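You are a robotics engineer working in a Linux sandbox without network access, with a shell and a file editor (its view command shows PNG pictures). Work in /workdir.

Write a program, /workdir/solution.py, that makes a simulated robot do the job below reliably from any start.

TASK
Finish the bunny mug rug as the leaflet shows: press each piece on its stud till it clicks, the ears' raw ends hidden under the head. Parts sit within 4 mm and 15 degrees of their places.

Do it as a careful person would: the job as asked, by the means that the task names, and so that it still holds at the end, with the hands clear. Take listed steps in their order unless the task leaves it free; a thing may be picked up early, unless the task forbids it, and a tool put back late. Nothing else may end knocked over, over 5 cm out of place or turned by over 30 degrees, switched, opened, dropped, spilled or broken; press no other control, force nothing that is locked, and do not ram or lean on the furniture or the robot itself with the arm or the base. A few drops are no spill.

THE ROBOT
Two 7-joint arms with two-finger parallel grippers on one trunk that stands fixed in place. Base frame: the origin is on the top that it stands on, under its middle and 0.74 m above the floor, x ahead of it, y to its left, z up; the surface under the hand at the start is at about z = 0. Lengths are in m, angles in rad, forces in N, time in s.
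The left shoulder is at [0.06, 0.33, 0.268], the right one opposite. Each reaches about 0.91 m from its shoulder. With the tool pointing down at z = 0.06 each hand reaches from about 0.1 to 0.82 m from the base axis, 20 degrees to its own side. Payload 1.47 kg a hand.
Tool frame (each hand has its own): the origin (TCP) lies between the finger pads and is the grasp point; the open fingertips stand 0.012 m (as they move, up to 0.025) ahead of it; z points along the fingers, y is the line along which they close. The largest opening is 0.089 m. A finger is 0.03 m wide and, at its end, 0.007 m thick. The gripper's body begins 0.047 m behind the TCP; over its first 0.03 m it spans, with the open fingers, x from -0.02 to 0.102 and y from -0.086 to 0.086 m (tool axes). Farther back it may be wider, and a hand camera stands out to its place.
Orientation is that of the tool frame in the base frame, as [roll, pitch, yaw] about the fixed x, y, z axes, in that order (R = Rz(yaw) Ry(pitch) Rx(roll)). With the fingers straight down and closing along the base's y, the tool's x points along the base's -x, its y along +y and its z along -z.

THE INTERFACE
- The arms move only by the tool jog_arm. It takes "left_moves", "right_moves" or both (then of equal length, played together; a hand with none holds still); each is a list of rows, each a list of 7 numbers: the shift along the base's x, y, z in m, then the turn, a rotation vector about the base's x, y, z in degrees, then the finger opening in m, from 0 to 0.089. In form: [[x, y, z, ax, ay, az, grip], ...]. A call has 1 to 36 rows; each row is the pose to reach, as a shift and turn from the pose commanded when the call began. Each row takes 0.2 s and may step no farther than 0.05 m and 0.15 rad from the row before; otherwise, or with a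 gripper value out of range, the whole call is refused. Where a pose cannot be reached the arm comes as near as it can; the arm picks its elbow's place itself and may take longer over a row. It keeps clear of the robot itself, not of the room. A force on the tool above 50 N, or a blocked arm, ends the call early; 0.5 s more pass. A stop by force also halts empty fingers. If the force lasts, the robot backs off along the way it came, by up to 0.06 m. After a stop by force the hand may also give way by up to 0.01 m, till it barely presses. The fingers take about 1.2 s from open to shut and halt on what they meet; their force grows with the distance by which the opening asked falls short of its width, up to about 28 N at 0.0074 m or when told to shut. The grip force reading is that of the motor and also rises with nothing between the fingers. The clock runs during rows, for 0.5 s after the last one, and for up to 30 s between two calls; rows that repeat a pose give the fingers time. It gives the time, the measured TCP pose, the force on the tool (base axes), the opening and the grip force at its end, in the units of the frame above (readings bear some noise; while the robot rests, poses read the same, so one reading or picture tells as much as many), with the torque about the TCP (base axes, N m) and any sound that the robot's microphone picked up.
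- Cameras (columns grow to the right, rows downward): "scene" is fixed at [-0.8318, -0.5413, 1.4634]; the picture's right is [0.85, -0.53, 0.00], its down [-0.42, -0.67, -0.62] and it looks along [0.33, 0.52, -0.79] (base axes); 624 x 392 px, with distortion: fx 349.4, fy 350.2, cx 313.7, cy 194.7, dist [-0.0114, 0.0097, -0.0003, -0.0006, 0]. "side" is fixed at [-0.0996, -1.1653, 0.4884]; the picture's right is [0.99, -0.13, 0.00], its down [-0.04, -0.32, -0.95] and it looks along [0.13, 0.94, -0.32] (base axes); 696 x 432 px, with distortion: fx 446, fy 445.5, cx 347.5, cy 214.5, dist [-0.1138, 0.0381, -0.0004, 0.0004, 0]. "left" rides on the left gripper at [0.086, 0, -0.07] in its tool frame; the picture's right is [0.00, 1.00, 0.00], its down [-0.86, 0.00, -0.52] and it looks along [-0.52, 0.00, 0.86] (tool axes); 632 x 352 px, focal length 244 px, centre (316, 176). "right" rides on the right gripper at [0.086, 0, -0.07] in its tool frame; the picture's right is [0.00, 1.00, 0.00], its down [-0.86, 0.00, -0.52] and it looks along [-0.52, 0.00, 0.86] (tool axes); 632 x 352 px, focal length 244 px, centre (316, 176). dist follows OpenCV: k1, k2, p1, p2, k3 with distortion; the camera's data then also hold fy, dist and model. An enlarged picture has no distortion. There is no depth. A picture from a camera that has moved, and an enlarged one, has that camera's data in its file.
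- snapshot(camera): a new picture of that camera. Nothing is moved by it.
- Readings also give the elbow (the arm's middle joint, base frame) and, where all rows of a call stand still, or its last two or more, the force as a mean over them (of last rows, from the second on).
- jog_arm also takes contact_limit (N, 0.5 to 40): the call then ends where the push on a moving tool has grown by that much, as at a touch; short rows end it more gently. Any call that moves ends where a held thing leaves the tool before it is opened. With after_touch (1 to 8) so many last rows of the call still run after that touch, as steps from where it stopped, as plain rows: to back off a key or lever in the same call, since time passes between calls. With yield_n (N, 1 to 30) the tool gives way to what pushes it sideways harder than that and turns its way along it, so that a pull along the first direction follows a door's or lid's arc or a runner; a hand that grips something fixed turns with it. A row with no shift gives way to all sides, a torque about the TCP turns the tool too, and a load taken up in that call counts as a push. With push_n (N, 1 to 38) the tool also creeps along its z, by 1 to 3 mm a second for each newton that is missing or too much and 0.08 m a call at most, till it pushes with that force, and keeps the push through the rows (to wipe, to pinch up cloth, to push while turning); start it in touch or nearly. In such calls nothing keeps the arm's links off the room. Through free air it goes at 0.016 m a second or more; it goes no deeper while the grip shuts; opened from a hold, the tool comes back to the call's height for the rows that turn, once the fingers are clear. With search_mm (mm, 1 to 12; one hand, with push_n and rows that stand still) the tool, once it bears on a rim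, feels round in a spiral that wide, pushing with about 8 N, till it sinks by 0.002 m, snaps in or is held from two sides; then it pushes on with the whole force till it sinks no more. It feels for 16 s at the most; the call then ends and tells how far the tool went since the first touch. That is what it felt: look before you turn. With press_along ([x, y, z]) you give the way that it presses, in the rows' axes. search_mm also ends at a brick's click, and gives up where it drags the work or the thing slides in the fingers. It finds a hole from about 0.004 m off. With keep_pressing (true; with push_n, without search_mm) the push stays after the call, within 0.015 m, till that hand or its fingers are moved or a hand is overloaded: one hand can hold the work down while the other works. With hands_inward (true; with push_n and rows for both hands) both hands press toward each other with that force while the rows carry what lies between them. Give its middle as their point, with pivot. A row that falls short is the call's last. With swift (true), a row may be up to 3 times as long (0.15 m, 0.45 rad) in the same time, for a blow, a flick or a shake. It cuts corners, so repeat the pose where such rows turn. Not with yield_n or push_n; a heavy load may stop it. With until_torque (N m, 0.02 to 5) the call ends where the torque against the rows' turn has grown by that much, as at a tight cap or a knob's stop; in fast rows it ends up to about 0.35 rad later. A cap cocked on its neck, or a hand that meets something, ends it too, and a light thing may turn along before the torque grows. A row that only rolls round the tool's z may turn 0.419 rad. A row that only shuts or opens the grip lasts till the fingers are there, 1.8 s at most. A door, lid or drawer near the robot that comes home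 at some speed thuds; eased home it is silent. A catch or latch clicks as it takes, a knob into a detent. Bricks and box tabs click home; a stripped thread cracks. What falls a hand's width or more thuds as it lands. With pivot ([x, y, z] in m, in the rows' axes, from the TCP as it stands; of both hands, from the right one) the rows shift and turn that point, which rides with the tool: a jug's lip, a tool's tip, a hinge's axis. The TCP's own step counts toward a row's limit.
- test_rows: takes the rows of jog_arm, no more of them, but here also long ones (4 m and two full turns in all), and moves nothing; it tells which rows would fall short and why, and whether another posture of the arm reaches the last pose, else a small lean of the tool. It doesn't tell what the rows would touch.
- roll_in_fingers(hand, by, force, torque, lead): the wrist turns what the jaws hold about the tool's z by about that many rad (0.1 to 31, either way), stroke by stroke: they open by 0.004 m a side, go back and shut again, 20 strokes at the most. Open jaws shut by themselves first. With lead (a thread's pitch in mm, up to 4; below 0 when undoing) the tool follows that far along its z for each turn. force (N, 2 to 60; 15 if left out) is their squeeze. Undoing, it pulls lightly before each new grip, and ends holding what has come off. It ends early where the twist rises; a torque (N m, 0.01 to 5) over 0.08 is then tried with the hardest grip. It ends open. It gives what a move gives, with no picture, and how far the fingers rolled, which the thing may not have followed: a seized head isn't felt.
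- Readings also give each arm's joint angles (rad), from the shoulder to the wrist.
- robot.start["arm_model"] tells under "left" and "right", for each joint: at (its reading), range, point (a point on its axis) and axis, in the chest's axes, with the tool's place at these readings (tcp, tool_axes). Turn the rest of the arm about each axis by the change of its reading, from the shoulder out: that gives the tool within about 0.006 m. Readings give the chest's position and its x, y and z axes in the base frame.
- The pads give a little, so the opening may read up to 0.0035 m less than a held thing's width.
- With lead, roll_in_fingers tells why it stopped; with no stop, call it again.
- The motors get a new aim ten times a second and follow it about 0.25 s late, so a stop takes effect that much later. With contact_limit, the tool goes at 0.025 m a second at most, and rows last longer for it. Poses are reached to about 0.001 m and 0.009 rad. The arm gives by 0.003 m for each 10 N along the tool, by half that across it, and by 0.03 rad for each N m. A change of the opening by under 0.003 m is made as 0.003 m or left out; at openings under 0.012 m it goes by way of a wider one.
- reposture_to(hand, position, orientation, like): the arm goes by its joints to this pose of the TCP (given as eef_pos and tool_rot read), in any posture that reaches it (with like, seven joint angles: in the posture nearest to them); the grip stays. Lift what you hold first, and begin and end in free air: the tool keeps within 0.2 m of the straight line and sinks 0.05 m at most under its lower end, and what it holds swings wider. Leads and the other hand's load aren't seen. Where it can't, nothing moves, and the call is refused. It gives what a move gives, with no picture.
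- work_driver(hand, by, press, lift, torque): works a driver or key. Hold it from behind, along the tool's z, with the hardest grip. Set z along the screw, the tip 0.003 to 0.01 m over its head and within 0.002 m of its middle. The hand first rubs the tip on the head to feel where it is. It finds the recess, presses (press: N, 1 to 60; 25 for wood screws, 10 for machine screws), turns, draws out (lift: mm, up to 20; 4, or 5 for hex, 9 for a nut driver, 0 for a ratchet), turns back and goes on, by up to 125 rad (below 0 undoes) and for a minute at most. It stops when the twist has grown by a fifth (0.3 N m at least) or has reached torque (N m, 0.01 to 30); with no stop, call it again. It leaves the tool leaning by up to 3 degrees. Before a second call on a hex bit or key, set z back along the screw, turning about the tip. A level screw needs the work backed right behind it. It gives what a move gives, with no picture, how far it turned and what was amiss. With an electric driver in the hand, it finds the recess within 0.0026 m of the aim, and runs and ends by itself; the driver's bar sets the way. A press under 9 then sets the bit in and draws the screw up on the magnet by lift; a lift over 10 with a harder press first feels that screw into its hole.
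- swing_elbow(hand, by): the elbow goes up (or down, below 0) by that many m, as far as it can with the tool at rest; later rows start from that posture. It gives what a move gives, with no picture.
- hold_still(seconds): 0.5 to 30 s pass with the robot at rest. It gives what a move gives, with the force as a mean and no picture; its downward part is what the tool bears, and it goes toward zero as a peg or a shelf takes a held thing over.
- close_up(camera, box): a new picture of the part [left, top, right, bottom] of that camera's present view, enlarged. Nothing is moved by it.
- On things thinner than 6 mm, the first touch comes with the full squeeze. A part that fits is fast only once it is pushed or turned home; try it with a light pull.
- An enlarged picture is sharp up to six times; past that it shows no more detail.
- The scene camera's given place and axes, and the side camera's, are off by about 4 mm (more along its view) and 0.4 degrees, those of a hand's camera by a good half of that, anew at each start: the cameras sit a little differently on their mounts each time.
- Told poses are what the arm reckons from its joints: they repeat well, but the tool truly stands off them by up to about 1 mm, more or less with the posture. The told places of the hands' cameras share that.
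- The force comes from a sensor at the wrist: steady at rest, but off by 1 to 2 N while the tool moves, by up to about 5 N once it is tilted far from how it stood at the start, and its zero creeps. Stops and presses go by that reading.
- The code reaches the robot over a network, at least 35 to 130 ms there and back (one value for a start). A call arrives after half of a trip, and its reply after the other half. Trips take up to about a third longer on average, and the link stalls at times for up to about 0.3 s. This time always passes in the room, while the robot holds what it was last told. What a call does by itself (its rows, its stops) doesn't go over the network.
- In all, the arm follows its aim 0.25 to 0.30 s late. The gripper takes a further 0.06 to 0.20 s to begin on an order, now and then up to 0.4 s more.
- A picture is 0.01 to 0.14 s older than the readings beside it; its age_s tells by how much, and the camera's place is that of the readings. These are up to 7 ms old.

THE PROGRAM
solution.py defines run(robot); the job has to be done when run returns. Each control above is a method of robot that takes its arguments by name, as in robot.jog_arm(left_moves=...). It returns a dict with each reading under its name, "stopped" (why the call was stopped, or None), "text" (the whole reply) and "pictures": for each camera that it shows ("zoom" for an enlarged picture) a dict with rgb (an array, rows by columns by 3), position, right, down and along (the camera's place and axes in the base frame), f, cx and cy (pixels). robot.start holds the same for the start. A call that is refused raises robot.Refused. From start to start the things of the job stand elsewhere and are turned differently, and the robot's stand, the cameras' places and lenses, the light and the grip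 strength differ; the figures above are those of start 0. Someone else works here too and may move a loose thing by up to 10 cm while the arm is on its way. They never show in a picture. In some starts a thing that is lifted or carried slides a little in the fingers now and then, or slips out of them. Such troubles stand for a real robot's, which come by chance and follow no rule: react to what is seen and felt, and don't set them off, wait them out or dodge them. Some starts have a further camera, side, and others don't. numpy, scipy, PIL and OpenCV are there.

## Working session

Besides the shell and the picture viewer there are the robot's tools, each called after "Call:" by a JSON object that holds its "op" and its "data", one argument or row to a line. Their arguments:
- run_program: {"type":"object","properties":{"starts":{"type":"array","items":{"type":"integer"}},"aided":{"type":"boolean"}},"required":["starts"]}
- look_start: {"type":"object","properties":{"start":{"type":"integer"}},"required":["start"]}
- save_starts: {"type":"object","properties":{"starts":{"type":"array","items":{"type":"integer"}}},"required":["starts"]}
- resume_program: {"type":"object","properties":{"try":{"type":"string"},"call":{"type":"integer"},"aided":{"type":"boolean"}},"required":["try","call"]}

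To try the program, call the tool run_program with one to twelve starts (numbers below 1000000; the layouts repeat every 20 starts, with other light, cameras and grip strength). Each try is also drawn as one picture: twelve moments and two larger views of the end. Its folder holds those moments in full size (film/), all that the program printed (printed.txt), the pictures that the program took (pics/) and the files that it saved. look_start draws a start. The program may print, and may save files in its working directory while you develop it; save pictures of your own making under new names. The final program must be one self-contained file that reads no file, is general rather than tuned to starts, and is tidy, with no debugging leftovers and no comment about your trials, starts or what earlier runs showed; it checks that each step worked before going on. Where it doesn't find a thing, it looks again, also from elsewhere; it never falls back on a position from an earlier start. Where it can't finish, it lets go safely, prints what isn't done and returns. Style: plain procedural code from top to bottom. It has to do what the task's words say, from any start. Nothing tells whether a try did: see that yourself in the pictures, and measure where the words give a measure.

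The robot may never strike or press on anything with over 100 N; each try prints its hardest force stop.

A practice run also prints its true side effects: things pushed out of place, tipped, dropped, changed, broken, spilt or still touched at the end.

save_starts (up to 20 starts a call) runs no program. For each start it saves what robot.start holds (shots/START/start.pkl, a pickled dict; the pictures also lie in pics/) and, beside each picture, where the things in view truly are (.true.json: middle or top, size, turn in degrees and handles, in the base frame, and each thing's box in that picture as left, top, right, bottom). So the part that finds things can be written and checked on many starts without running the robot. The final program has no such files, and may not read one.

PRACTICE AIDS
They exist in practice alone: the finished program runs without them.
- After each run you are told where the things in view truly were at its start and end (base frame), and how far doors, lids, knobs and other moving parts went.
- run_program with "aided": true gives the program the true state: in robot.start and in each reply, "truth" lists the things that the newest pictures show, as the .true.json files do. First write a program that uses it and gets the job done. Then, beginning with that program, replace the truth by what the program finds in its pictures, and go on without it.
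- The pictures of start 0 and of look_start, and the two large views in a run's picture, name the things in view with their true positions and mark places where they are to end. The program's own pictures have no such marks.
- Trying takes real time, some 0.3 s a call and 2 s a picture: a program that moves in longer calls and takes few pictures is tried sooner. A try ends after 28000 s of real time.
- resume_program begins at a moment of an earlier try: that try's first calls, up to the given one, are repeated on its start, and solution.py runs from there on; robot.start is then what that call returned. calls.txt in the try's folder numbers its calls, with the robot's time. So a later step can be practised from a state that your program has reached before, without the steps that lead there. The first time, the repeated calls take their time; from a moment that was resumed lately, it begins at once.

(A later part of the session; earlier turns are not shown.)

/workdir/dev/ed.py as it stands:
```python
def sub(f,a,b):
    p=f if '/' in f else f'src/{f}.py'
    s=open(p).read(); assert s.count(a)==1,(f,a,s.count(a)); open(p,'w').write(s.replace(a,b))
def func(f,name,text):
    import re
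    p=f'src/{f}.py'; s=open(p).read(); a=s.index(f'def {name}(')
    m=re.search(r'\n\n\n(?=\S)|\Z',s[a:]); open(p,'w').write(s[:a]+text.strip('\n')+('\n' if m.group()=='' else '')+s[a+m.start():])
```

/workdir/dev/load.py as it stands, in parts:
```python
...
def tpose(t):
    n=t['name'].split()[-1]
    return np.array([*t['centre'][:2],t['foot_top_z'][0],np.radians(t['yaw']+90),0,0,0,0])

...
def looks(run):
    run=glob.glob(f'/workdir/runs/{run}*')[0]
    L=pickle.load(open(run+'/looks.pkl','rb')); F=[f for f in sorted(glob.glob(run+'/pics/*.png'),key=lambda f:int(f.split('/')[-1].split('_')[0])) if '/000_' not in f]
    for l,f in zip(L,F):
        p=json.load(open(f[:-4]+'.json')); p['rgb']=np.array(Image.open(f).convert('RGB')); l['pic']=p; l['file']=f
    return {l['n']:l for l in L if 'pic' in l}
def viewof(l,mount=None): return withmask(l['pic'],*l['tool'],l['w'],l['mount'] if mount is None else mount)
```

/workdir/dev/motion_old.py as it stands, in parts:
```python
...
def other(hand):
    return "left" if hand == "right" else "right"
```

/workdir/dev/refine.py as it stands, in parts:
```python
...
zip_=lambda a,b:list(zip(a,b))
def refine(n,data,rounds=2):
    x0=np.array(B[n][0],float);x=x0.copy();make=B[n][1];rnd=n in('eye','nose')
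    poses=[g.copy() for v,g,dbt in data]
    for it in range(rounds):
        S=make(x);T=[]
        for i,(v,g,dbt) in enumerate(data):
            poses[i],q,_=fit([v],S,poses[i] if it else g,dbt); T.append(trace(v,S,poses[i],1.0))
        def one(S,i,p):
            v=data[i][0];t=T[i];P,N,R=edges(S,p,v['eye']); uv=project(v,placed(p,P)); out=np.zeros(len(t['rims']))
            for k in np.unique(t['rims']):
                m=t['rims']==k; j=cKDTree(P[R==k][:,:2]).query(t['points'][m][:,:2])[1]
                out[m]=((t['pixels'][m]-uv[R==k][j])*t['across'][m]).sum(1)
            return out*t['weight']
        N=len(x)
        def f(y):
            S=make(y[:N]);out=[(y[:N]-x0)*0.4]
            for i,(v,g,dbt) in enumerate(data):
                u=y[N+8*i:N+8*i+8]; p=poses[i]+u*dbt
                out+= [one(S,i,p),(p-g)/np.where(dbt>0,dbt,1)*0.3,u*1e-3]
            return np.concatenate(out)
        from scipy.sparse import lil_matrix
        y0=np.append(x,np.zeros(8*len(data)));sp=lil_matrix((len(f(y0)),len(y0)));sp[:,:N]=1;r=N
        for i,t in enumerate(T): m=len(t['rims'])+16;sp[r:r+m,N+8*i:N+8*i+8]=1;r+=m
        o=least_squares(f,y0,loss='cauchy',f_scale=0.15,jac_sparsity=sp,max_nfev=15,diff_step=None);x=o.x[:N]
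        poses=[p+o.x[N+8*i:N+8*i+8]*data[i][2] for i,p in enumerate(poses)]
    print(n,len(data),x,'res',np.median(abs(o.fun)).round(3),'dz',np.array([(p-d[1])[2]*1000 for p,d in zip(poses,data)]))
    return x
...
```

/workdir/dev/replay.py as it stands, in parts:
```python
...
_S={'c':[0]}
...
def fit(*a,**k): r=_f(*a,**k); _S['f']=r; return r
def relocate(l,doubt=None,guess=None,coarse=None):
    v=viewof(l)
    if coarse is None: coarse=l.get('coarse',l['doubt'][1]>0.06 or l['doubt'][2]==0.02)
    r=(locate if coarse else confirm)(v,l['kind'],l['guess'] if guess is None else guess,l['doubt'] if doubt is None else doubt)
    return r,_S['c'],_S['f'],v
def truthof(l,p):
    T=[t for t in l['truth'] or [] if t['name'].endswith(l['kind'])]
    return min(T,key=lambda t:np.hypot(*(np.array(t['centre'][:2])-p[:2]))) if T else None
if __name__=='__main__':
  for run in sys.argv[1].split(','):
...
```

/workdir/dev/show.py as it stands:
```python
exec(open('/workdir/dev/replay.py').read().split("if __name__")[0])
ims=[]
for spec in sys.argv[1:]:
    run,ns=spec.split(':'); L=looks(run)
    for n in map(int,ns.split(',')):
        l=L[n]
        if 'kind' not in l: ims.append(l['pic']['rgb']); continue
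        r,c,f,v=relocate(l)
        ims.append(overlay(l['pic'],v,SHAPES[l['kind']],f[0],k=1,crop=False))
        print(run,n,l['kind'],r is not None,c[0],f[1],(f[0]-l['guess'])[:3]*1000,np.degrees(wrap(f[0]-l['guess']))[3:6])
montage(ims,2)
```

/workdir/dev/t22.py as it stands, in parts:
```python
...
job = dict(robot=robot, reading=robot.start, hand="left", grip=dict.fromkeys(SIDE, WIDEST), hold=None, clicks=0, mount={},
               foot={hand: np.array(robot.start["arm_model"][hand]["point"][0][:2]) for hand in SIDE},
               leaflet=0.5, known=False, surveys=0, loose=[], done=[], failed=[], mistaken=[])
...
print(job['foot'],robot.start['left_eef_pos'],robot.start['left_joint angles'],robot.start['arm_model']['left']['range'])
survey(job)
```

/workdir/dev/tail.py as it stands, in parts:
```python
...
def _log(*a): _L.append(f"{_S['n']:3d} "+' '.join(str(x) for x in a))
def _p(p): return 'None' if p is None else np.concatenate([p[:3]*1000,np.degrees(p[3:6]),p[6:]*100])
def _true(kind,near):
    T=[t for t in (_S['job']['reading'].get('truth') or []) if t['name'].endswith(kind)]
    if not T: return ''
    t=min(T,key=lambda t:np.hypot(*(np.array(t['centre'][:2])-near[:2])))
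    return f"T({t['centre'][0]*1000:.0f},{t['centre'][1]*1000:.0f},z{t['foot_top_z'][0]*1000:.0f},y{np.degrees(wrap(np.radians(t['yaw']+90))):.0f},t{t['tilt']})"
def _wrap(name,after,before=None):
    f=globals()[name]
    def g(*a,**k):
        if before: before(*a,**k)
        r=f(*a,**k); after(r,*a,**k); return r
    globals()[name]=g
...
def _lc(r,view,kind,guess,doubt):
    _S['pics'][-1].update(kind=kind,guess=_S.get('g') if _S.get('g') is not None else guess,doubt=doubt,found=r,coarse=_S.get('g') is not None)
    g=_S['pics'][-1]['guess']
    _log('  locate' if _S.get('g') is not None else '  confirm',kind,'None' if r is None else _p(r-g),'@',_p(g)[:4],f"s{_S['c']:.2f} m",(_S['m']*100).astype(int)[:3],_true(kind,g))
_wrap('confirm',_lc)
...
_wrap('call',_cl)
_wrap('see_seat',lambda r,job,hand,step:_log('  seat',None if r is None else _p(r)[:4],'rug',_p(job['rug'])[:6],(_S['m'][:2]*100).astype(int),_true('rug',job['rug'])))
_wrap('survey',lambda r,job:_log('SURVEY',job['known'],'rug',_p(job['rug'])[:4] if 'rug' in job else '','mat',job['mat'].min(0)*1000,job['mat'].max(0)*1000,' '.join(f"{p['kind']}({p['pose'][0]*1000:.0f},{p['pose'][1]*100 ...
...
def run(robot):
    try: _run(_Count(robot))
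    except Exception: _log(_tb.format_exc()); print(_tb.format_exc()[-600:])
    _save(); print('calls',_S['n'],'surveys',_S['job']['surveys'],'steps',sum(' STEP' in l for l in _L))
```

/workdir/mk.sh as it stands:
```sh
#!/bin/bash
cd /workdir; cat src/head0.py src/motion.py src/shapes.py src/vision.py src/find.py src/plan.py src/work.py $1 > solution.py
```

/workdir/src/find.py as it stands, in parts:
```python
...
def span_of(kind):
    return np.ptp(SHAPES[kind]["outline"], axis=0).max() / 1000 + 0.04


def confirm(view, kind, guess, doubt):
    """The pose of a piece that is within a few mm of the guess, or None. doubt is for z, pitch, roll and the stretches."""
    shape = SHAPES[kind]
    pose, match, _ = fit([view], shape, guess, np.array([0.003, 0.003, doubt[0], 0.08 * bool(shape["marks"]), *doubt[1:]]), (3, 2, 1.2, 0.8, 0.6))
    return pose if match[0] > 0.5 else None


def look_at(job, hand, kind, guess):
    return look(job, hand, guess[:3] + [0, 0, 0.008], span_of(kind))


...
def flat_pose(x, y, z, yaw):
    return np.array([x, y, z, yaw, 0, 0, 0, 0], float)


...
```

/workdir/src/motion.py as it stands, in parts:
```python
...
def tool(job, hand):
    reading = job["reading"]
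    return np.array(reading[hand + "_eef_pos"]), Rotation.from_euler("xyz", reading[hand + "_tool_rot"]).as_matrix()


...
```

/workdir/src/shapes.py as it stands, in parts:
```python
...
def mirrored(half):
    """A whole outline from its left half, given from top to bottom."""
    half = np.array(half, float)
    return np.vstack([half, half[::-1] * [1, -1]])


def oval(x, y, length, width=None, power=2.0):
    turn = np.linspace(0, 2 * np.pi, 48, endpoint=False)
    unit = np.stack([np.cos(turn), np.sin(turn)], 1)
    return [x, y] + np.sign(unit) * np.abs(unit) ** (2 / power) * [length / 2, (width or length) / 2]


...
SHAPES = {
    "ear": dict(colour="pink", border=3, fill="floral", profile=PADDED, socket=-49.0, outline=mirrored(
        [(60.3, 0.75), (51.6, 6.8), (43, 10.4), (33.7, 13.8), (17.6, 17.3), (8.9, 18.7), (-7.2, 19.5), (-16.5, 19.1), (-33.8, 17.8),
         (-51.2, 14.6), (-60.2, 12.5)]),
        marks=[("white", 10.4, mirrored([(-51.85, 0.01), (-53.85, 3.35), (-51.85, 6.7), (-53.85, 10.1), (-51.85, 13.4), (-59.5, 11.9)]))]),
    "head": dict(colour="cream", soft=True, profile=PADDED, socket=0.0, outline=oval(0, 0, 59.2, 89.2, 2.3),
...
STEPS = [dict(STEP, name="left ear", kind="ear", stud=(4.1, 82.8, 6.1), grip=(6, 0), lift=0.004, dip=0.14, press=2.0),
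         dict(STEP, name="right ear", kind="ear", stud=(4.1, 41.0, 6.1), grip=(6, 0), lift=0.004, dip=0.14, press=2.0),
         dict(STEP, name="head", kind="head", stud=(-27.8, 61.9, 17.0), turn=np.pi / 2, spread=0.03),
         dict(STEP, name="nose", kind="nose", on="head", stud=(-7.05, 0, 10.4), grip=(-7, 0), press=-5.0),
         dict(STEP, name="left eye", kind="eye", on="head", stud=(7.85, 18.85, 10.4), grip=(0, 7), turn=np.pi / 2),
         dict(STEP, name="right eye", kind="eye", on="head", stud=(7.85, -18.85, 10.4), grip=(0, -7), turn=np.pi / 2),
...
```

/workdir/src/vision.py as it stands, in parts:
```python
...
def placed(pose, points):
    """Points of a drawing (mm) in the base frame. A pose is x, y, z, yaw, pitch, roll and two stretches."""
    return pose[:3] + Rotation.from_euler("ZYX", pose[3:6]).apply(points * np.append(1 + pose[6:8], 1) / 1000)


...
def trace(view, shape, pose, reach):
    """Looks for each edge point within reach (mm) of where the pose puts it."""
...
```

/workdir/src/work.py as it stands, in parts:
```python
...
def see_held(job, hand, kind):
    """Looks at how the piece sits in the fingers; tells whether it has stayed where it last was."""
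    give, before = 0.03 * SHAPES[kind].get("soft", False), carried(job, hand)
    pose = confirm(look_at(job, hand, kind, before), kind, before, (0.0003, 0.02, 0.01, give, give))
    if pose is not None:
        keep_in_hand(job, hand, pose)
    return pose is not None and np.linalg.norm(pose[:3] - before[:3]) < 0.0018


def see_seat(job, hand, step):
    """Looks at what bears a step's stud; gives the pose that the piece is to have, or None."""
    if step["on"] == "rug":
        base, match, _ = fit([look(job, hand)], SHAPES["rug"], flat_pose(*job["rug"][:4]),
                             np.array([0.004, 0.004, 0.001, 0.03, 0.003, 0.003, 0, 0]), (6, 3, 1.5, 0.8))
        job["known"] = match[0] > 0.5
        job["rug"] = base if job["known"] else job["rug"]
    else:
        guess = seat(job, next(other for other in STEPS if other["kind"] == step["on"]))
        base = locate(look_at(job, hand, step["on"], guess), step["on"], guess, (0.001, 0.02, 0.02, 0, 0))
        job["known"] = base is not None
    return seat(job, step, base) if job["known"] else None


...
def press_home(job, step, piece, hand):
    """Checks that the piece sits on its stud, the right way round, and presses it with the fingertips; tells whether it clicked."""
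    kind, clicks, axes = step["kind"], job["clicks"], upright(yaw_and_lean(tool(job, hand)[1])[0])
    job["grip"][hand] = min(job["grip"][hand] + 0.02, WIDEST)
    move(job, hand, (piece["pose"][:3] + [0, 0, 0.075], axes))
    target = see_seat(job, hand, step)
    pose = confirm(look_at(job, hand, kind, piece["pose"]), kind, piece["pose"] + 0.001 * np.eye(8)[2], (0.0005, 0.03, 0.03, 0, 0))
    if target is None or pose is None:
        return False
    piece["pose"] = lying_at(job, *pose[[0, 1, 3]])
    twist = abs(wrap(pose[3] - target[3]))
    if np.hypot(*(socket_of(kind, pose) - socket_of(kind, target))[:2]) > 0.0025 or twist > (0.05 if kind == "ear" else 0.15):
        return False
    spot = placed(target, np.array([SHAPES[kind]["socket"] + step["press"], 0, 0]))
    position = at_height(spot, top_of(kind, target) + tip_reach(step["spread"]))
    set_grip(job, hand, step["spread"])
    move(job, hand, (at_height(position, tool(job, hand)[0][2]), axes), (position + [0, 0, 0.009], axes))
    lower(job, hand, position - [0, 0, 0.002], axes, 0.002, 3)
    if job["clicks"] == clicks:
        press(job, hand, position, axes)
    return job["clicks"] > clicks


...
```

View /workdir/dev/v.png

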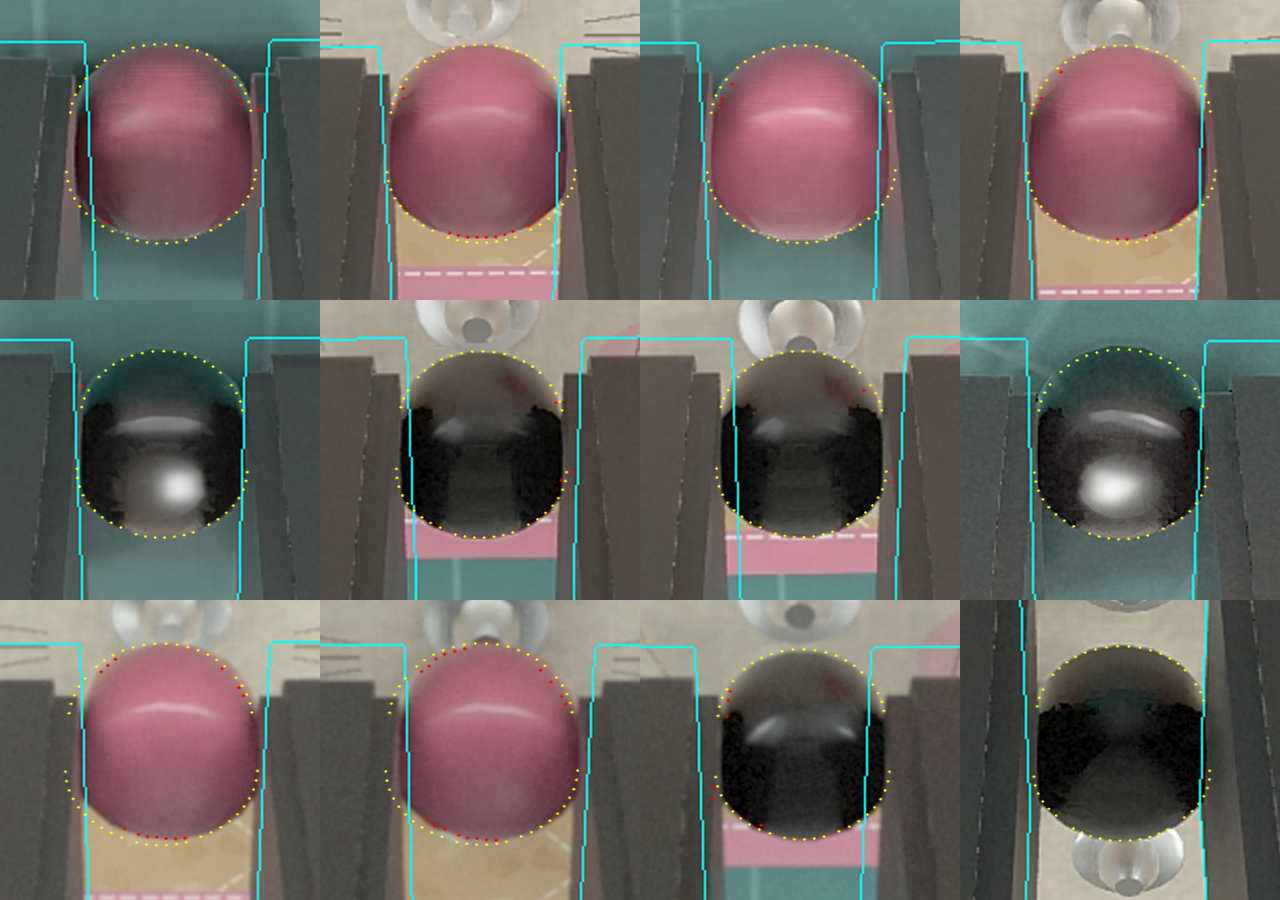

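```bash
cd /workdir && python3 - <<'E'
exec(open('/workdir/dev/ed.py').read())
sub('work','np.linalg.norm(pose[:3] - before[:3]) < 0.0018','abs((pose[:3] - before[:3]) @ tool(job, hand)[1][:, 0]) < 0.0018')
func('work','see_seat','''
def see_seat(job, hand, step):
    """Looks at what bears a step's stud; gives the pose that the piece is to have, or None."""
    kind, guess = step["on"], base_of(job, step)
    tilt = 0.001 / span_of(kind)
    base = confirm(look_at(job, hand, kind, guess), kind, guess, (0.001, tilt, tilt, 0, 0))
    if base is None:
        job["known"] = False
        return None
    if kind == "rug":
        job["rug"] = flat_pose(*base[:4])
    return seat_on(base, step)
''')
func('find','seat','''
def seat_on(base, step):
    """The pose that a step's piece is to have on a base with this pose."""
    return flat_pose(*placed(base, np.array(step["stud"]) - [SHAPES[step["kind"]]["socket"], 0, 0]), base[3])


def base_of(job, step):
    return job["rug"] if step["on"] == "rug" else seat(job, next(other for other in STEPS if other["kind"] == step["on"]))


def seat(job, step):
    return seat_on(base_of(job, step), step)
''')
sub('find','''    pose, match, _ = fit([view], shape, guess, np.array([0.003, 0.003, doubt[0], 0.08 * bool(shape["marks"]), *doubt[1:]]), (3, 2, 1.2, 0.8, 0.6))
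''','''    reach = np.clip(np.ptp(shape["outline"], axis=0).min() / 10, 3, 6)
    pose, match, _ = fit([view], shape, guess, np.array([0.003, 0.003, doubt[0], 0.06 * bool(shape["marks"]), *doubt[1:]]), np.geomspace(reach, 0.6, 5))
''')
sub('find','return pose if match[0] > 0.5 else None','return pose if match[0] > 0.45 else None')
sub('work','twist > (0.05 if kind == "ear" else 0.15)','twist > (0.05 if kind == "ear" else 0.12)')
sub('dev/tail.py',"""_wrap('see_seat',lambda r,job,hand,step:_log('  seat',None if r is None else _p(r)[:4],'rug',_p(job['rug'])[:6],(_S['m'][:2]*100).astype(int),_true('rug',job['rug'])))""","")
sub('dev/tail.py',"""_log('  locate' if _S.get('g') is not None else '  confirm',kind,""","""_log('  locate' if _S.get('g') is not None else '  seat' if doubt[0]==0.001 and r is not None else '  see',kind,""")
sub('dev/tail.py',"""_p(r-g),'@',_p(g)[:4],f"s{_S['c']:.2f} m",""","""_p(r-g)[:6],'@',_p(g)[:4].round().astype(int),f"s{_S['c']:.2f} m" if _S.get('g') is not None else 'm',""")
sub('dev/tail.py',"""print(_tb.format_exc()[-600:])""","""print(_tb.format_exc()[-200:])""")
sub('dev/tail.py',"TRIES=7","TRIES=6")
E
cat > dev/t24.py <<'E'
exec(open('/workdir/dev/replay.py').read().split("if __name__")[0])
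L=looks('020_start19')
for n,l in L.items():
    if l.get('kind')=='head' and l['doubt'][2]==0.02:
        r,c,f,v=relocate(l,doubt=(0.001,.008,.008,0,0),coarse=False); t=truthof(l,f[0])
        print(n,l['hand'],r is not None,np.round((f[0]-tpose(t))[:3]*1000,1),np.degrees(f[0][3:6]),(f[1]*100).astype(int))
E
python3 dev/t24.py; sed -i 's/^survey(job)/robot=Fake(1);survey(job)/' dev/t22.py; python3 dev/t22.py 2>&1 | head -7; ./mk.sh dev/tail.py
```

```text
199 left True [ 1.7 -0.4 -0.5] [-0.55 -0.19  0.02] [73 66 80 69 68 76]
218 left True [ 1.6 -0.1 -0.4] [-0.6  -0.2   0.09] [74 57 90 66 72 64]
221 left True [ 1.6 -0.2 -0.4] [-0.58 -0.22  0.06] [76 60 83 67 65 62]
229 left True [ 1.3 -0.3 -0.4] [-0.66 -0.43 -0.02] [88 63 84 69 69  0]
250 left True [ 0.9 -0.6 -0.4] [-0.79 -0.    0.02] [83 91 21 76 81  1]
253 left True [ 1.1 -0.8 -0.3] [-0.82  0.04 -0.01] [84 88  0 66 80  3]
261 left True [ 0.9 -0.7 -0.1] [-0.7   0.04 -0.22] [92 91 91 25 81  5]
301 right True [-0.6 -1.5 -0.2] [-0.    0.06  0.09] [88 45 92 22 80  5]
348 left False [-0.5  3.9 -2. ] [ 2.51  0.03 -0.42] [27 19  0 13 37  0]
394 right True [-0.8 -1.3 -0.1] [0.11 0.13 0.08] [86 68 92 21 77  4]
443 left False [-0.5  3.8 -2.2] [ 2.59  0.03 -0.47] [33 19  0 12 18  0]
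491 right True [-0.7 -1.4 -0.4] [0.08 0.14 0.11] [85 54 92 22 74  3]
537 left False [-0.3  3.5 -2.1] [ 1.58  0.02 -0.4 ] [26 14  0 13 31  0]
586 right True [-0.6 -1.6 -0.1] [0.1  0.07 0.11] [87 39 89 21 71  6]
{'left': array([0.06, 0.33]), 'right': array([ 0.06, -0.33])} [0.4115, 0.3354, 0.2931] [1.028, -0.681, -0.787, 2.246, -0.469, 1.431, -2.705] [[-3.05433, 3.05433], [-2.02458, 2.05949], [-3.05433, 3.05433], [-0.05236, 3.15905], [-3.05433, 3.05433], [-1.65806, 3.10669], [-3.05433, 3.05433]]
right 36 0.024 0.127 [ 0.    0.    0.   -0.02 -0.   -0.    0.09]
right 3 0.0 0.0 [ 0.    0.    0.    0.   -0.    0.    0.09]
right 9 0.034 0.088 [-0.03 -0.02  0.   -0.   -0.   -5.01  0.09]
left 16 0.021 0.124 [ 0.    0.    0.   -0.09 -0.   -0.    0.09]
swing {'hand': 'left', 'by': 0.3}
left 3 0.0 0.0 [ 0.    0.    0.    0.   -0.   -0.    0.09]
```

Call:
{"op": "run_program", "data": {
  "starts": [19,1],
  "aided": true
}}

```text
start 19: the program ran to its end; ended at 944 s after 578 calls; force stops 0; side effects: none; picture: runs/021_start19/film.png
truly, at the start (base frame, m): padded floral ear middle [0.378, 0.35, 0.008], turned 12.0 degrees; padded floral ear middle [0.206, -0.068, 0.008], turned 31.0 degrees; felt paw middle [0.496, 0.3, 0.008], turned -140.0 degrees; felt paw middle [0.261, -0.273, 0.008], turned 158.0 degrees; dotted bow middle [0.294, 0.375, 0.008], turned 157.0 degrees; felt carrot middle [0.471, -0.243, 0.008], turned -73.0 degrees; felt bunny head middle [0.228, 0.247, 0.01], turned -67.0 degrees; button eye middle [0.376, -0.148, 0.008], turned -37.0 degrees; button eye middle [0.303, -0.35, 0.008], turned -30.0 degrees; button nose middle [0.511, -0.042, 0.008], turned 148.0 degrees; bunny mug rug middle [0.387, 0.02, 0.014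], turned -90.0 degrees; teal class mat middle [0.382, 0.02, 0.002], turned -90.0 degrees; leaflet middle [0.677, 0.02, 0.133], turned -90.0 degrees
truly, at the end (base frame, m): padded floral ear middle [0.429, 0.105, 0.015], turned -89.0 degrees; padded floral ear middle [0.43, 0.063, 0.015], turned -90.0 degrees; felt paw middle [0.3, 0.129, 0.015], turned -90.0 degrees; felt paw middle [0.301, 0.037, 0.015], turned -89.0 degrees; dotted bow middle [0.304, 0.083, 0.019], turned 91.0 degrees; felt carrot middle [0.407, 0.01, 0.015], turned -90.0 degrees; felt bunny head middle [0.348, 0.084, 0.028], turned -89.0 degrees; button eye middle [0.356, 0.103, 0.036], turned -127.0 degrees; button eye middle [0.357, 0.065, 0.036], turned 60.0 degrees; button nose middle [0.341, 0.084, 0.036], turned -123.0 degrees; red fabric middle [0.314, -0.523, 0.021], its own corners [[0.376, -0.575, 0.014], [0.322, -0.429, 0.003], [0.314, -0.565, 0.045], [0.292, -0.682, 0.001]], 20% lying open
Not done: bow
calls 578 surveys 2 steps 17

start 1: the program ran to its end; ended at 934 s after 600 calls; force stops 0; side effects: none; picture: runs/021_start1/film.png
truly, at the start (base frame, m): padded floral ear middle [0.456, 0.261, 0.008], turned -168.0 degrees; padded floral ear middle [0.236, -0.334, 0.008], turned 167.0 degrees; felt paw middle [0.282, 0.278, 0.008], turned -175.0 degrees; felt paw middle [0.204, -0.129, 0.008], turned -64.0 degrees; dotted bow middle [0.239, 0.027, 0.008], turned 53.0 degrees; felt carrot middle [0.33, -0.36, 0.008], turned -143.0 degrees; felt bunny head middle [0.212, 0.157, 0.01], turned 158.0 degrees; button eye middle [0.149, -0.248, 0.005], turned 134.0 degrees; button nose middle [0.456, -0.383, 0.008], turned 120.0 degrees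; leaflet middle [0.677, -0.03, 0.133], turned -90.0 degrees; bunny mug rug middle [0.387, -0.03, 0.014], turned -90.0 degrees; teal class mat middle [0.382, -0.03, 0.002], turned -90.0 degrees
truly, at the end (base frame, m): padded floral ear middle [0.442, 0.056, 0.015], turned -91.0 degrees; padded floral ear middle [0.442, 0.015, 0.015], turned -90.0 degrees; felt paw middle [0.313, 0.083, 0.015], turned -92.0 degrees; felt paw middle [0.313, -0.009, 0.015], turned -90.0 degrees; dotted bow middle [0.313, 0.037, 0.015], turned 90.0 degrees; felt carrot middle [0.418, -0.038, 0.015], turned -91.0 degrees; felt bunny head middle [0.361, 0.036, 0.028], turned -92.0 degrees; button eye middle [0.368, 0.017, 0.036], turned -62.0 degrees; button eye middle [0.37, 0.055, 0.036], turned -143.0 degrees; button nose middle [0.354, 0.036, 0.036], turned -17.0 degrees; red fabric middle [0.314, -0.573, 0.021], its own corners [[0.376, -0.625, 0.014], [0.322, -0.479, 0.003], [0.314, -0.615, 0.045], [0.292, -0.732, 0.001]], 20% lying open
Every piece has clicked onto its stud.
calls 600 surveys 3 steps 19
```

```bash
cd /workdir && sed -i 's/grep -v "  seat"/grep -v "  seat "/' lg && ./lg 021_start19 250 | grep -v "^ *[0-9]* *locate"
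```

```text
261 cal right True [385. 16.8 3.4 0.1] [-0.6 -1.9 -3.3 5.2 2.2 0.7] [91 82]
265 grasp right fits r0.235 wrist5 lean-0.00 W13.4
267 lower left [0.4 0.2 -0.4] F[-0.2 0.3 0.4] w23.6 g0.0
269 see eye [0.6 -0.6 -0. 0. 0. -0.] @ [301 -351 3 -90] m [59] T(303,-350,z3,y60,t0)
271 pick True F[0.4 -0.1 -0.3] w14.0 g26.2
276 see eye [-1.5 -0.1 0. 0. -0. -0.] @ [365 60 48 0] m [83] T(364,61,z48,y151,t0)
279 see eye [0. 0.4 0. 0. -0. -0.] @ [365 60 44 0] m [79] T(366,62,z44,y150,t0)
282 lower left [0.3 0.2 3.2] F[-0.2 -0.7 0.4] w14.0 g26.0
287 see eye [0.1 -0.5 -0. 0. 0. -0.] @ [365 61 32 0] m [85] T(366,62,z32,y149,t0)
291 lower left [0.3 -0.2 1.8] F[0. -0.2 0.7] w0.0 g21.9
293 ! None ['heard: snap']
294 press [4, 8, 0]
294 press_home True
294 -> True t 473.8
294 STEP left paw
301 grasp left fits r0.436 wrist-46 lean-0.00 W29.8
303 lower left [-0.2 0.1 -0.2] F[-0.1 0. 0.1] w40.0 g0.1
305 see paw [0.5 -0.1 -0. -0.1 -1.3 0.] @ [497 300 3 -50] m [79 79 100] T(496,301,z3,y-50,t0)
307 pick True F[-0.2 0.2 -0.1] w24.8 g15.5
312 see paw [0.1 -0.9 -0. -0.1 -0.4 0.1] @ [310 125 47 0] m [85 73 100] T(308,124,z47,y0,t1)
315 see paw [0.2 -0.1 -0. 0. -0.2 0.1] @ [311 126 23 0] m [75 76 100] T(309,126,z23,y0,t0)
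318 lower left [0.6 -0.2 3.9] F[-0.1 0.7 0.] w24.8 g15.5
323 see paw [-0.4 0.4 0. -0.2 -1.2 0.4] @ [311 126 10 0] m [79 100 100] T(310,127,z11,y0,t0)
327 lower left [0.4 0.3 3.5] F[-0.6 0.2 0.4] w0.0 g22.6
330 ! None ['heard: snap']
331 press [5, 13, 16, 0]
331 press_home True
331 -> True t 526.3
331 STEP right paw
338 grasp right fits r0.210 wrist51 lean-0.00 W29.8
340 lower left [0.8 -0.6 -0.4] F[0. 0.1 -0.2] w39.6 g0.1
342 see paw [0.4 -0.1 -0. 0.3 0.9 0.] @ [260 -274 3 -112] m [83 94 74] T(262,-273,z3,y-112,t0)
344 pick True F[0. 0.2 -0.2] w24.8 g15.6
348 see paw None @ [311 35 47 0] m [44 100 100] T(311,36,z48,y0,t0)
352 lower left [0. 0.6 2.1] F[0.4 -0.1 -0.4] w24.8 g15.5
354 put down [243. 41.6 3. -0.1]
354 -> False t 567.2
354 STEP right paw
357 grasp right fits r0.412 wrist-65 lean-0.00 W29.8
359 lower left [0.3 -0.3 -0.1] F[0.1 0.4 -0.2] w39.6 g0.1
361 see paw [0.3 -0.9 -0. 0.1 -1.3 0.1] @ [242 41 3 0] m [85 70 100] T(242,42,z3,y0,t0)
363 pick True F[0.1 0.3 0.1] w24.8 g15.9
367 see paw [-0.2 -0.2 -0. -0. -0.3 0.1] @ [309 33 47 0] m [81 70 100] T(310,34,z47,y0,t0)
370 see paw [0.3 -0.2 -0. -0. -0.3 0.] @ [311 33 23 0] m [72 70 100] T(311,34,z23,y0,t0)
373 lower left [-0.2 0. 4.6] F[-0.1 -0.4 -0.4] w24.8 g15.6
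378 see paw [-1. 0.3 0. 0.3 -0.9 0.2] @ [310 33 10 0] m [74 91 100] T(310,34,z11,y0,t0)
382 lower left [0.1 0.4 3.5] F[0.2 -0.2 0.7] w0.0 g22.3
387 ! None ['heard: snap']
388 press [5, 10, 14, 16, 19, 0]
388 press_home True
388 -> True t 611.8
388 STEP carrot
391 grasp right fits r0.431 wrist5 lean-0.00 W24.8
393 lower left [0.6 -0.2 -0.1] F[0.3 0. 0.2] w34.4 g0.2
395 see carrot [0.1 -0.4 0. -0.8 -0.4 -0.] @ [470 -244 3 17] m [84 47] T(471,-244,z3,y16,t0)
397 pick True F[0. -0.1 -0.4] w18.8 g14.4
401 see carrot [0.8 -0.7 -0. 0.1 -0.8 -0.] @ [416 5 47 0] m [96 50] T(416,6,z47,y0,t0)
404 see carrot [-0.3 0.3 0. -0. -0.2 -0.] @ [416 5 22 0] m [92 47] T(415,7,z22,y0,t0)
407 lower left [0. 0.2 4.9] F[0.4 -0.4 0.4] w18.8 g14.6
412 see carrot [-0.2 0. 0.7 -0.3 0.7 -0.2] @ [416 6 10 0] m [84 43] T(416,7,z11,y0,t0)
416 lower left [0.4 0.4 3.6] F[-0.2 0. 0.2] w0.0 g21.0
420 ! None ['heard: snap']
421 press [4, 9, 12, 15, 0]
421 press_home True
421 -> True t 652.8
421 STEP bow
429 grasp left fits r0.237 wrist57 lean-0.00 W47.4
431 lower left [-0.2 -0.1 -0.5] F[-0.4 -0.2 -0.4] w57.2 g0.0
433 see bow None @ [295 375 3 67] m [42 77] T(295,375,z3,y-114,t0)
435 pick True F[-0.1 -0.1 -0.4] w47.6 g25.8
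440 see bow [1.4 -0. -0.3 -0.3 -1.2 -0.] @ [310 79 45 0] m [54 76] T(310,79,z45,y-180,t0)
443 see bow [0.3 -0. -0.1 -0.2 -0.1 -0.] @ [312 81 23 0] m [53 77] T(310,82,z23,y-180,t0)
446 lower left [0.7 0.1 3.2] F[-0.5 -0.1 0.3] w47.6 g26.4
450 see rug None @ [388 19 3 0] m [10 7 6] T(387,20,z3,y1,t17)
451 see bow None @ [312 81 10 0] m [7 6] T(314,81,z58,y-179,t17)
451 press_home False
451 -> False t 693.4
477 SURVEY True rug [377.2 21. 3. 0.4] mat [195.9 -361.3] [568.3 401.1] bow(304,85)
477 STEP bow
481 grasp right SHIFT r0.477 wrist62 lean0.35 W38.5
484 lower left [-0.1 0.4 18.] F[0.8 -0.4 0.4] w48.8 g0.1
486 pick False F[0. 0.2 -0.5] w48.8 g0.1
486 -> False t 759.6
486 STEP bow
495 grasp left SHIFT r0.348 wrist-75 lean0.35 W38.6
498 lower left [0.3 -0.4 18.4] F[-0.9 0.9 1.3] w48.4 g0.0
500 pick False F[-0.6 0.5 -0.5] w48.4 g0.0
500 -> False t 788.6
500 STEP bow
519 grasp right SHIFT r0.470 wrist34 lean-0.26 W22.2
522 lower left [-0.3 0.6 18.4] F[-0.3 0.5 0.2] w32.0 g0.1
524 pick False F[0.4 0. -0.3] w32.0 g0.1
524 -> False t 834.8
524 STEP bow
542 grasp right SHIFT r0.475 wrist33 lean-0.00 W22.2
545 lower left [0.6 0.5 18.] F[0.1 0. 0.3] w32.0 g0.0
547 pick False F[0.1 -0.3 -0.7] w32.0 g0.2
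547 -> False t 882.6
547 STEP bow
575 approach None
575 -> False t 935.4
```

```bash
cd /workdir && python3 dev/show.py 021_start19:348,433,440,443,450,481 020_start19:348 021_start19:312; ./lg 021_start1 | grep -v "^ *[0-9]* *\(locate.*m \[[6-9]\|see.*m \[[6-9]\|lower\|press \|->\|! None\|pick True\|press_home True\)"
```

```text
021_start19 348 paw False 0 [0.44 1.   1.   1.   0.98] [-1.75  0.09 -0.02] [-0.19 -0.41  0.06]
021_start19 433 bow False 0 [0.43 0.78] [ 1.17  0.   -0.04] [-0.37 -0.11 -0.01]
021_start19 440 bow True 0 [0.54 0.76] [ 1.39 -0.03 -0.26] [-0.33 -1.24 -0.  ]
021_start19 443 bow True 0 [0.53 0.78] [ 0.28 -0.04 -0.08] [-0.17 -0.07 -0.  ]
021_start19 450 rug False 0 [0.11 0.07 0.06 0.11 0.13 0.   0.17 0.06 0.05 0.  ] [0.09 0.33 0.85] [ 1.8   0.02 -0.06]
021_start19 481 bow True 0.5644166500917311 [0.48 0.85] [-1.7  -5.63  0.04] [ 1.7  -4.75  3.54]
020_start19 348 head False 0.320703882109366 [0.14 0.08 0.41 0.3  0.07 0.32] [  3.68 -25.91   0.32] [-97.62   0.19  -0.2 ]
021_start19 312 paw True 0.320703882109366 [0.85 0.74 1.   1.   0.98] [ 0.12 -0.93 -0.  ] [-0.09 -0.41  0.09]
 30 SURVEY True rug [387. -30.6 3. 0.4] mat [197.2 -411.3] [565.6 349.3] nose(456,-385) head(212,156) paw(282,278) paw(207,-131) ear(454,262) ear(240,-334) carrot(332,-36
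 30 STEP left ear
 50 cal left True [387.4 -32. 3.7 -0.1] [0.4 -1.4 -0.7 -1.8 -4.7 1.6] [99 90]
 54 grasp left fits r0.405 wrist-67 lean-0.00 W39.0
 61 ! stopped in row 9 (left hand): the held thing left the tool; the commanded pose is now the measured one []
 83 ! reposture_to [] [-0.347, -0.648, 0.258, 2.382, 0.159, 1.391, -0.164]
 92 SURVEY True rug [386.7 -31.6 3. -0.2] mat [196.5 -407.5] [565.5 347.] nose(450,-382) head(212,155) paw(282,276) paw(201,-128) ear(234,-332) ear(441,180) carrot(327,-3
 92 STEP left ear
108 cal right True [385.9 -30.6 3.4 0.3] [-2.1 -0.2 -3.1 3. -1.3 -4.6] [98 88]
111 grasp right fits r0.637 wrist81 lean-0.00 W39.0
141 STEP right ear
146 grasp right SHIFT r0.174 wrist-100 lean0.35 W39.0
158 put down [271.8 -287.9 3. -102.2]
158 STEP right ear
161 grasp right fits r0.212 wrist-112 lean-0.00 W39.0
177 put down [436.5 162.4 3. 0.7]
177 STEP right ear
180 grasp right fits r0.624 wrist-51 lean-0.00 W39.0
211 STEP head
214 grasp right fits r0.510 wrist-94 lean-0.00 W59.2
218 see head None @ [212 157 3 -112] m [44 91 92] T(212,157,z3,y-112,t0)
246 ! stopped in row 6 (right hand): the held thing left the tool; the commanded pose is now the measured one []
246 STEP nose
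249 grasp right fits r0.400 wrist99 lean-0.00 W15.4
260 see nose [1.5 -0.3 -0. 0. -0. 0.] @ [350 32 46 0] m [48] T(351,31,z44,y123,t0)
263 see nose [0.6 -1.8 -0. 0. -0.1 -0.] @ [351 33 44 -1] m [57] T(350,32,z41,y122,t1)
270 see nose [-3.3 2.1 -0. 0. -0.1 -0.4] @ [351 33 32 -1] m [55] T(349,36,z30,y122,t21)
270 press_home False
270 STEP nose
274 grasp right SHIFT r0.465 wrist-53 lean-0.00 W15.4
285 put down [347.3 146.7 3. -1.8]
285 STEP nose
289 grasp right fits r0.556 wrist-61 lean-0.00 W15.4
318 STEP left eye
321 grasp right fits r0.293 wrist-46 lean-0.00 W13.4
350 STEP right eye
353 grasp right SHIFT r0.120 wrist2 lean-0.42 W13.5
358 pick False F[-0.4 0.7 -0.5] w4.0 g0.0
358 STEP right eye
361 locate eye None @ [148 -248 0 0] s0.31 m [0] T(101,-164,z0,y-123,t0)
361 approach None
388 SURVEY True rug [386. -28.7 3. -0.5] mat [198. -409.] [565.5 348.5] paw(282,276) paw(202,-130) bow(238,26) carrot(328,-361) eye(108,-164)
388 STEP right eye
396 grasp right SHIFT r0.166 wrist-17 lean-0.26 W13.5
408 put down [227.7 -184.3 3. 0.1]
408 STEP right eye
412 grasp right fits r0.223 wrist-103 lean-0.00 W13.4
416 see eye [-1.1 -0.9 -0. 0. -0. -0.] @ [227 -184 3 -150] m [57] T(227,-184,z3,y-122,t0)
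441 STEP left paw
445 grasp right fits r0.650 wrist25 lean-0.00 W29.8
449 see paw [0. 0.2 -0. 0.2 0.6 0.] @ [281 278 3 -85] m [59 92 100] T(282,278,z3,y-85,t0)
456 see paw [-1.4 0.9 -0. -0.1 -0.1 -0.1] @ [311 80 47 -1] m [48 100 100] T(311,81,z47,y-1,t0)
459 see paw [-0. -0.2 -0. 0. 0.4 0.1] @ [311 81 23 0] m [54 100 100] T(313,81,z23,y-1,t0)
477 STEP right paw
480 grasp right SHIFT r0.247 wrist-28 lean-0.00 W29.8
491 put down [228.2 -123.9 3. 25.6]
491 STEP right paw
494 grasp right fits r0.263 wrist-30 lean-0.00 W29.8
525 STEP carrot
528 grasp right fits r0.279 wrist-44 lean-0.00 W24.8
560 STEP bow
564 grasp right fits r0.399 wrist-100 lean-0.00 W47.4
568 see bow [0.4 -0.6 -0. -0.2 -0.1 -0.] @ [239 26 3 -37] m [50 87] T(239,27,z3,y143,t0)
575 see bow [-0.5 0.7 -0.2 0. -1. -0.] @ [312 35 46 0] m [53 76] T(312,36,z45,y-180,t1)
578 see bow [-0.3 -0. -0.1 0. 0.1 -0.] @ [312 35 22 0] m [53 87] T(312,36,z23,y-180,t0)
```

View /workdir/dev/v.png

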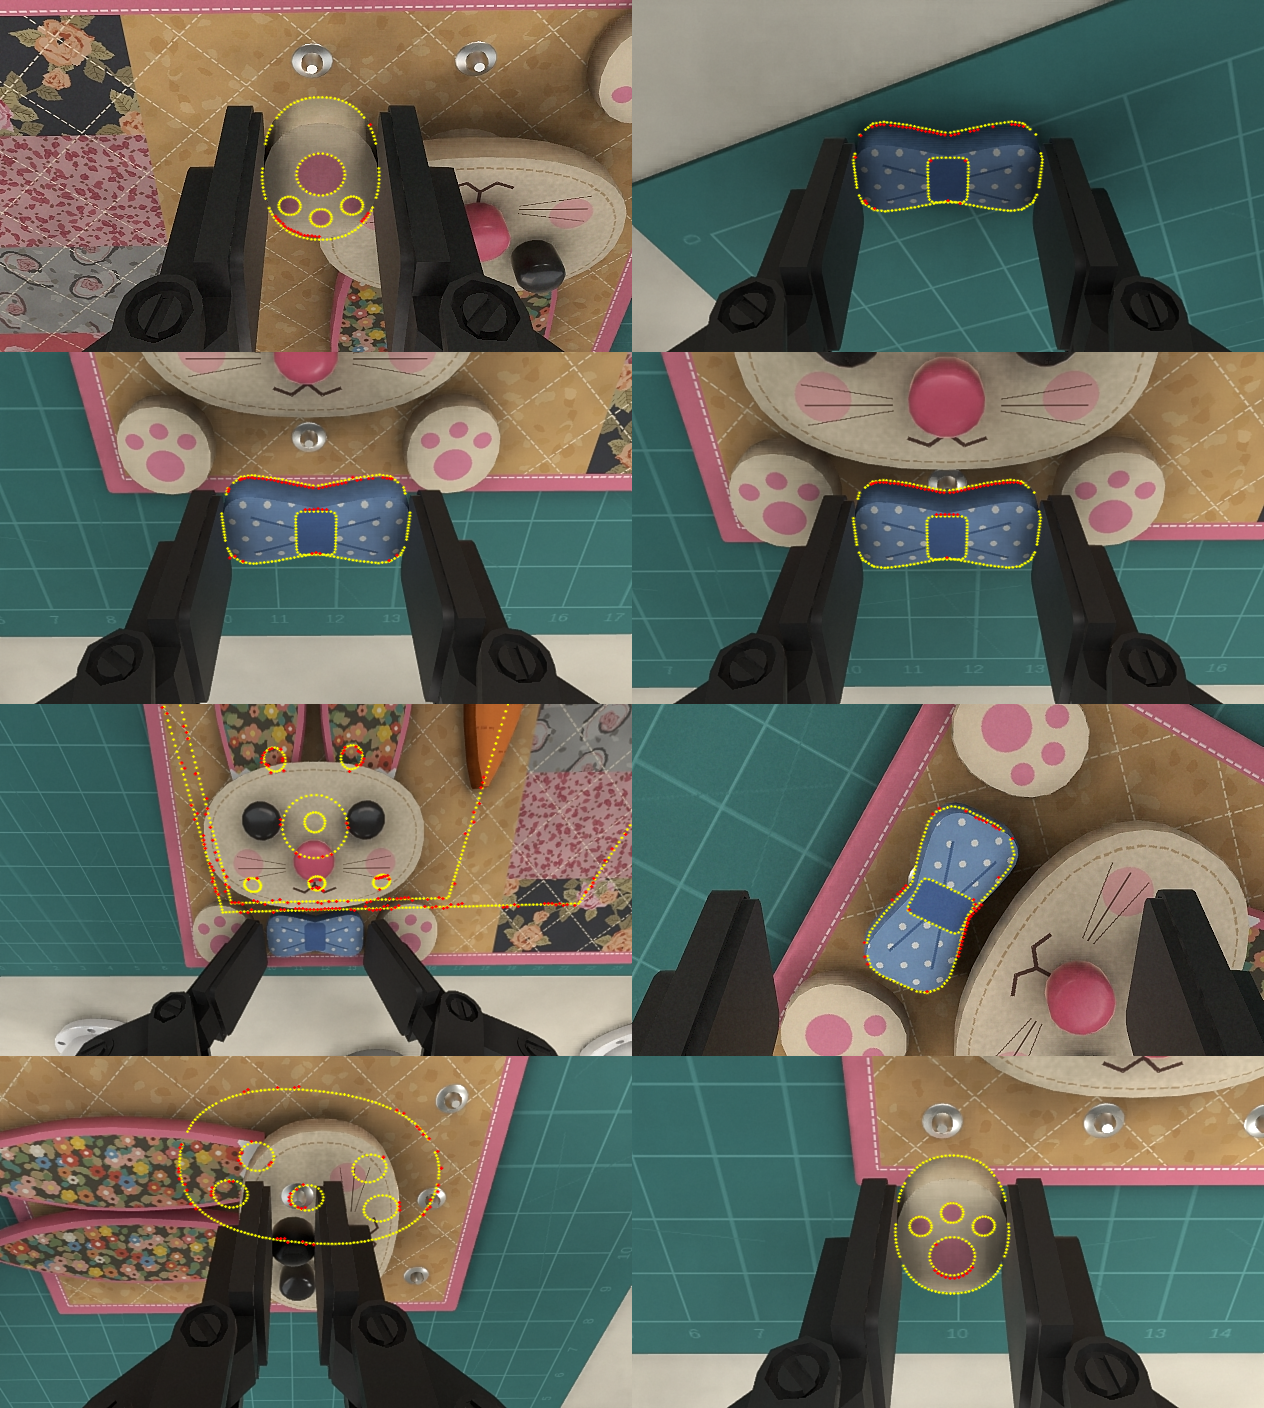

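```bash
cd /workdir && cat > dev/refine2.py <<'E'
exec(open('/workdir/dev/replay.py').read().split("if __name__")[0])
from scipy.spatial import cKDTree
from scipy.sparse import lil_matrix
zip_=lambda a,b:list(zip(a,b))
def prof(x): return [(0,x[0]),(x[1],0),(x[3]-x[-1],0),(x[3],x[2])]
B={}
B['ear']=([.7,2,.8,10.4, 60.3,-60.2,0.75,6.8,10.4,13.8,17.3,18.7,19.5,19.1,17.8,14.6,12.5, -51.85,-53.85,6.7,2],lambda x:dict(colour='pink',profile=prof(x),outline=mirrored(zip_([x[4],51.6,43,33.7,17.6,8.9,-7.2,-16.5,-33.8,-51.2,x[5]],x[6:17])),
   marks=[('white',x[3],mirrored([(x[17],.01),(x[18],x[19]/2),(x[17],x[19]),(x[18],1.5*x[19]),(x[17],2*x[19]),(x[5]+x[2],x[16]-x[2])]))]))
B['head']=([.7,2,.8,10.4, 59.2,89.2,2.3,-9,26.7,12,7.85,18.85,-7.05,11.2,0.5,2],lambda x:dict(colour='cream',profile=prof(x),outline=oval(0,0,x[4],x[5],x[6]),marks=[('blush',x[3],oval(x[7],s*x[8],x[9])) for s in(-1,1)]+[('steel',x[3]+x[14],oval(a,b,x[13])) for a,b in((x[10],x[11]),(x[10],-x[11]),(x[12],0))]))
B['paw']=([.7,2,.8,10.4, 33.7,29.8,2.18,-3.95,11.95,8.95,5.15,8.03,5.55,2],lambda x:dict(colour='cream',profile=prof(x),outline=oval(0,0,x[4],x[5],x[6]),marks=[('pink',x[3],oval(x[7],0,x[8]))]+[('pink',x[3],oval(a,b,x[12])) for a,b in((x[9],0),(x[10],x[11]),(x[10],-x[11]))]))
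B['carrot']=([.7,2,.8,10.4, 36.2,-36,1.9,7,11.6,12.4,11.4,9,4.9,1.2,17.8,21.5,3.97,2],lambda x:dict(colour='orange',profile=prof(x),outline=mirrored(zip_([x[4],34,26.7,17,5.2,-10.2,-26.8,x[5]],x[6:14])),
   marks=[('green',x[3],mirrored([(x[4]-x[2],x[6]),(34-.5*x[2],x[7]-.5*x[2]),(26.7,x[8]-.75*x[2]),(x[15]-.6,2.82*x[16]),(x[14],2*x[16]),(x[15],x[16]),(x[14],.01)]))]))
def bow(x):
    h=[(x[4],.01),(x[5],10.5),(x[6],16.5),(x[7],19.8),(8.1,x[8]),(5,x[9])]
    return dict(colour='blue',profile=prof(x),outline=mirrored(h+[(-a,b) for a,b in h[::-1]]),marks=[('navy',x[3],oval(0,0,x[10],x[11],8))])
B['bow']=([.7,2,.8,10.4, 7.8,10.5,11.5,10.9,22.8,23.7,15,10.1,2],bow)
for n,r,c in(('eye',13.5,'black'),('nose',15.5,'red')): B[n]=([.4,7.5,1.1,8.9,3,10.2,r],lambda x,c=c:dict(colour=c,profile=[(0,x[0]),(1,0),(x[1],0),(x[3],x[2]),(x[5],x[4])],outline=oval(0,0,x[6]),marks=[]))
src=open('/workdir/dev/refine.py').read(); exec(src[src.index('def refine('):src.index("if __name__")].replace('trace(v,S,poses[i],1.0)','trace(v,S,poses[i],1.2)').replace("(y[:N]-x0)*0.4","(y[:N]-x0)*0.6").replace("'dz',np.array([(p-d[1])[2]*1000 for p,d in zip(poses,data)])","'dz',np.mean([(p-d[1])[2]*1000 for p,d in zip(poses,data)])"))
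if __name__=='__main__':
  LL=[l for run in sys.argv[1].split(',') for l in looks(run).values()]
  for n in sys.argv[2].split(','):
    data=[]
    for l in LL:
        if l.get('kind')==n and l['found'] is not None and (l['doubt'][-1]==0):
            t=truthof(l,l['found'])
            if not t or t['tilt']>0 or (n=='head' and l['doubt'][0]==0.001): continue
            g=l['found'].copy(); g[4:]=0; g[2]=0.003 if t['foot_top_z'][0]==0.003 else t['foot_top_z'][0]
            data.append((viewof(l),g,np.array([.003,.003,.0004 if g[2]==.003 else .0006,.05*(n not in('eye','nose')),.004,.004,0,0])))
    data=data[::max(1,len(data)//16)]
    refine(n,data)
E
time python3 dev/refine2.py 019_start0,020_start19,021_start19,021_start1 bow,paw,carrot,head,ear,eye,nose
```

```text
bow 6 [ 1.4   1.9   0.66 10.01  7.82 10.54 11.46 10.91 22.88 23.81 15.08 10.16  1.98] res 0.046 dz -0.26493952442021446
paw 10 [ 0.51  1.92  1.21 10.47 33.66 29.74  2.24 -4.13 12.03  8.87  5.1   8.09  5.64  2.13] res 0.047 dz -0.1286301501409638
carrot 4 [  0.72   1.98   0.46  10.46  36.44 -35.89   1.95   7.38  11.65  12.56  11.53   9.2    4.95   1.13  17.35  21.14   3.92   1.88] res 0.057 dz 0.5233784705928385
head 9 [ 0.7   1.97  1.08 10.49 59.31 89.16  2.31 -9.05 26.77 11.98  7.92 18.84 -6.97 11.3   0.41  1.93] res 0.061 dz 0.21361640686435304
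ear 16 [  0.68   2.03   0.7   10.31  60.26 -60.26   0.71   6.76  10.38  13.81  17.38  18.8   19.6   19.11  17.9   14.66  12.66 -51.81 -53.74   6.97   1.8 ] res 0.092 dz 0.05863627882809311
eye 21 [ 0.47  7.29  1.07  8.92  3.   10.2  13.46] res 0.032 dz 0.010602840951533769
nose 19 [ 0.48  7.42  1.21  8.8   3.   10.2  15.33] res 0.038 dz -0.09590638442470664
real	0m35.041s
user	0m34.754s
sys	0m0.420s
```

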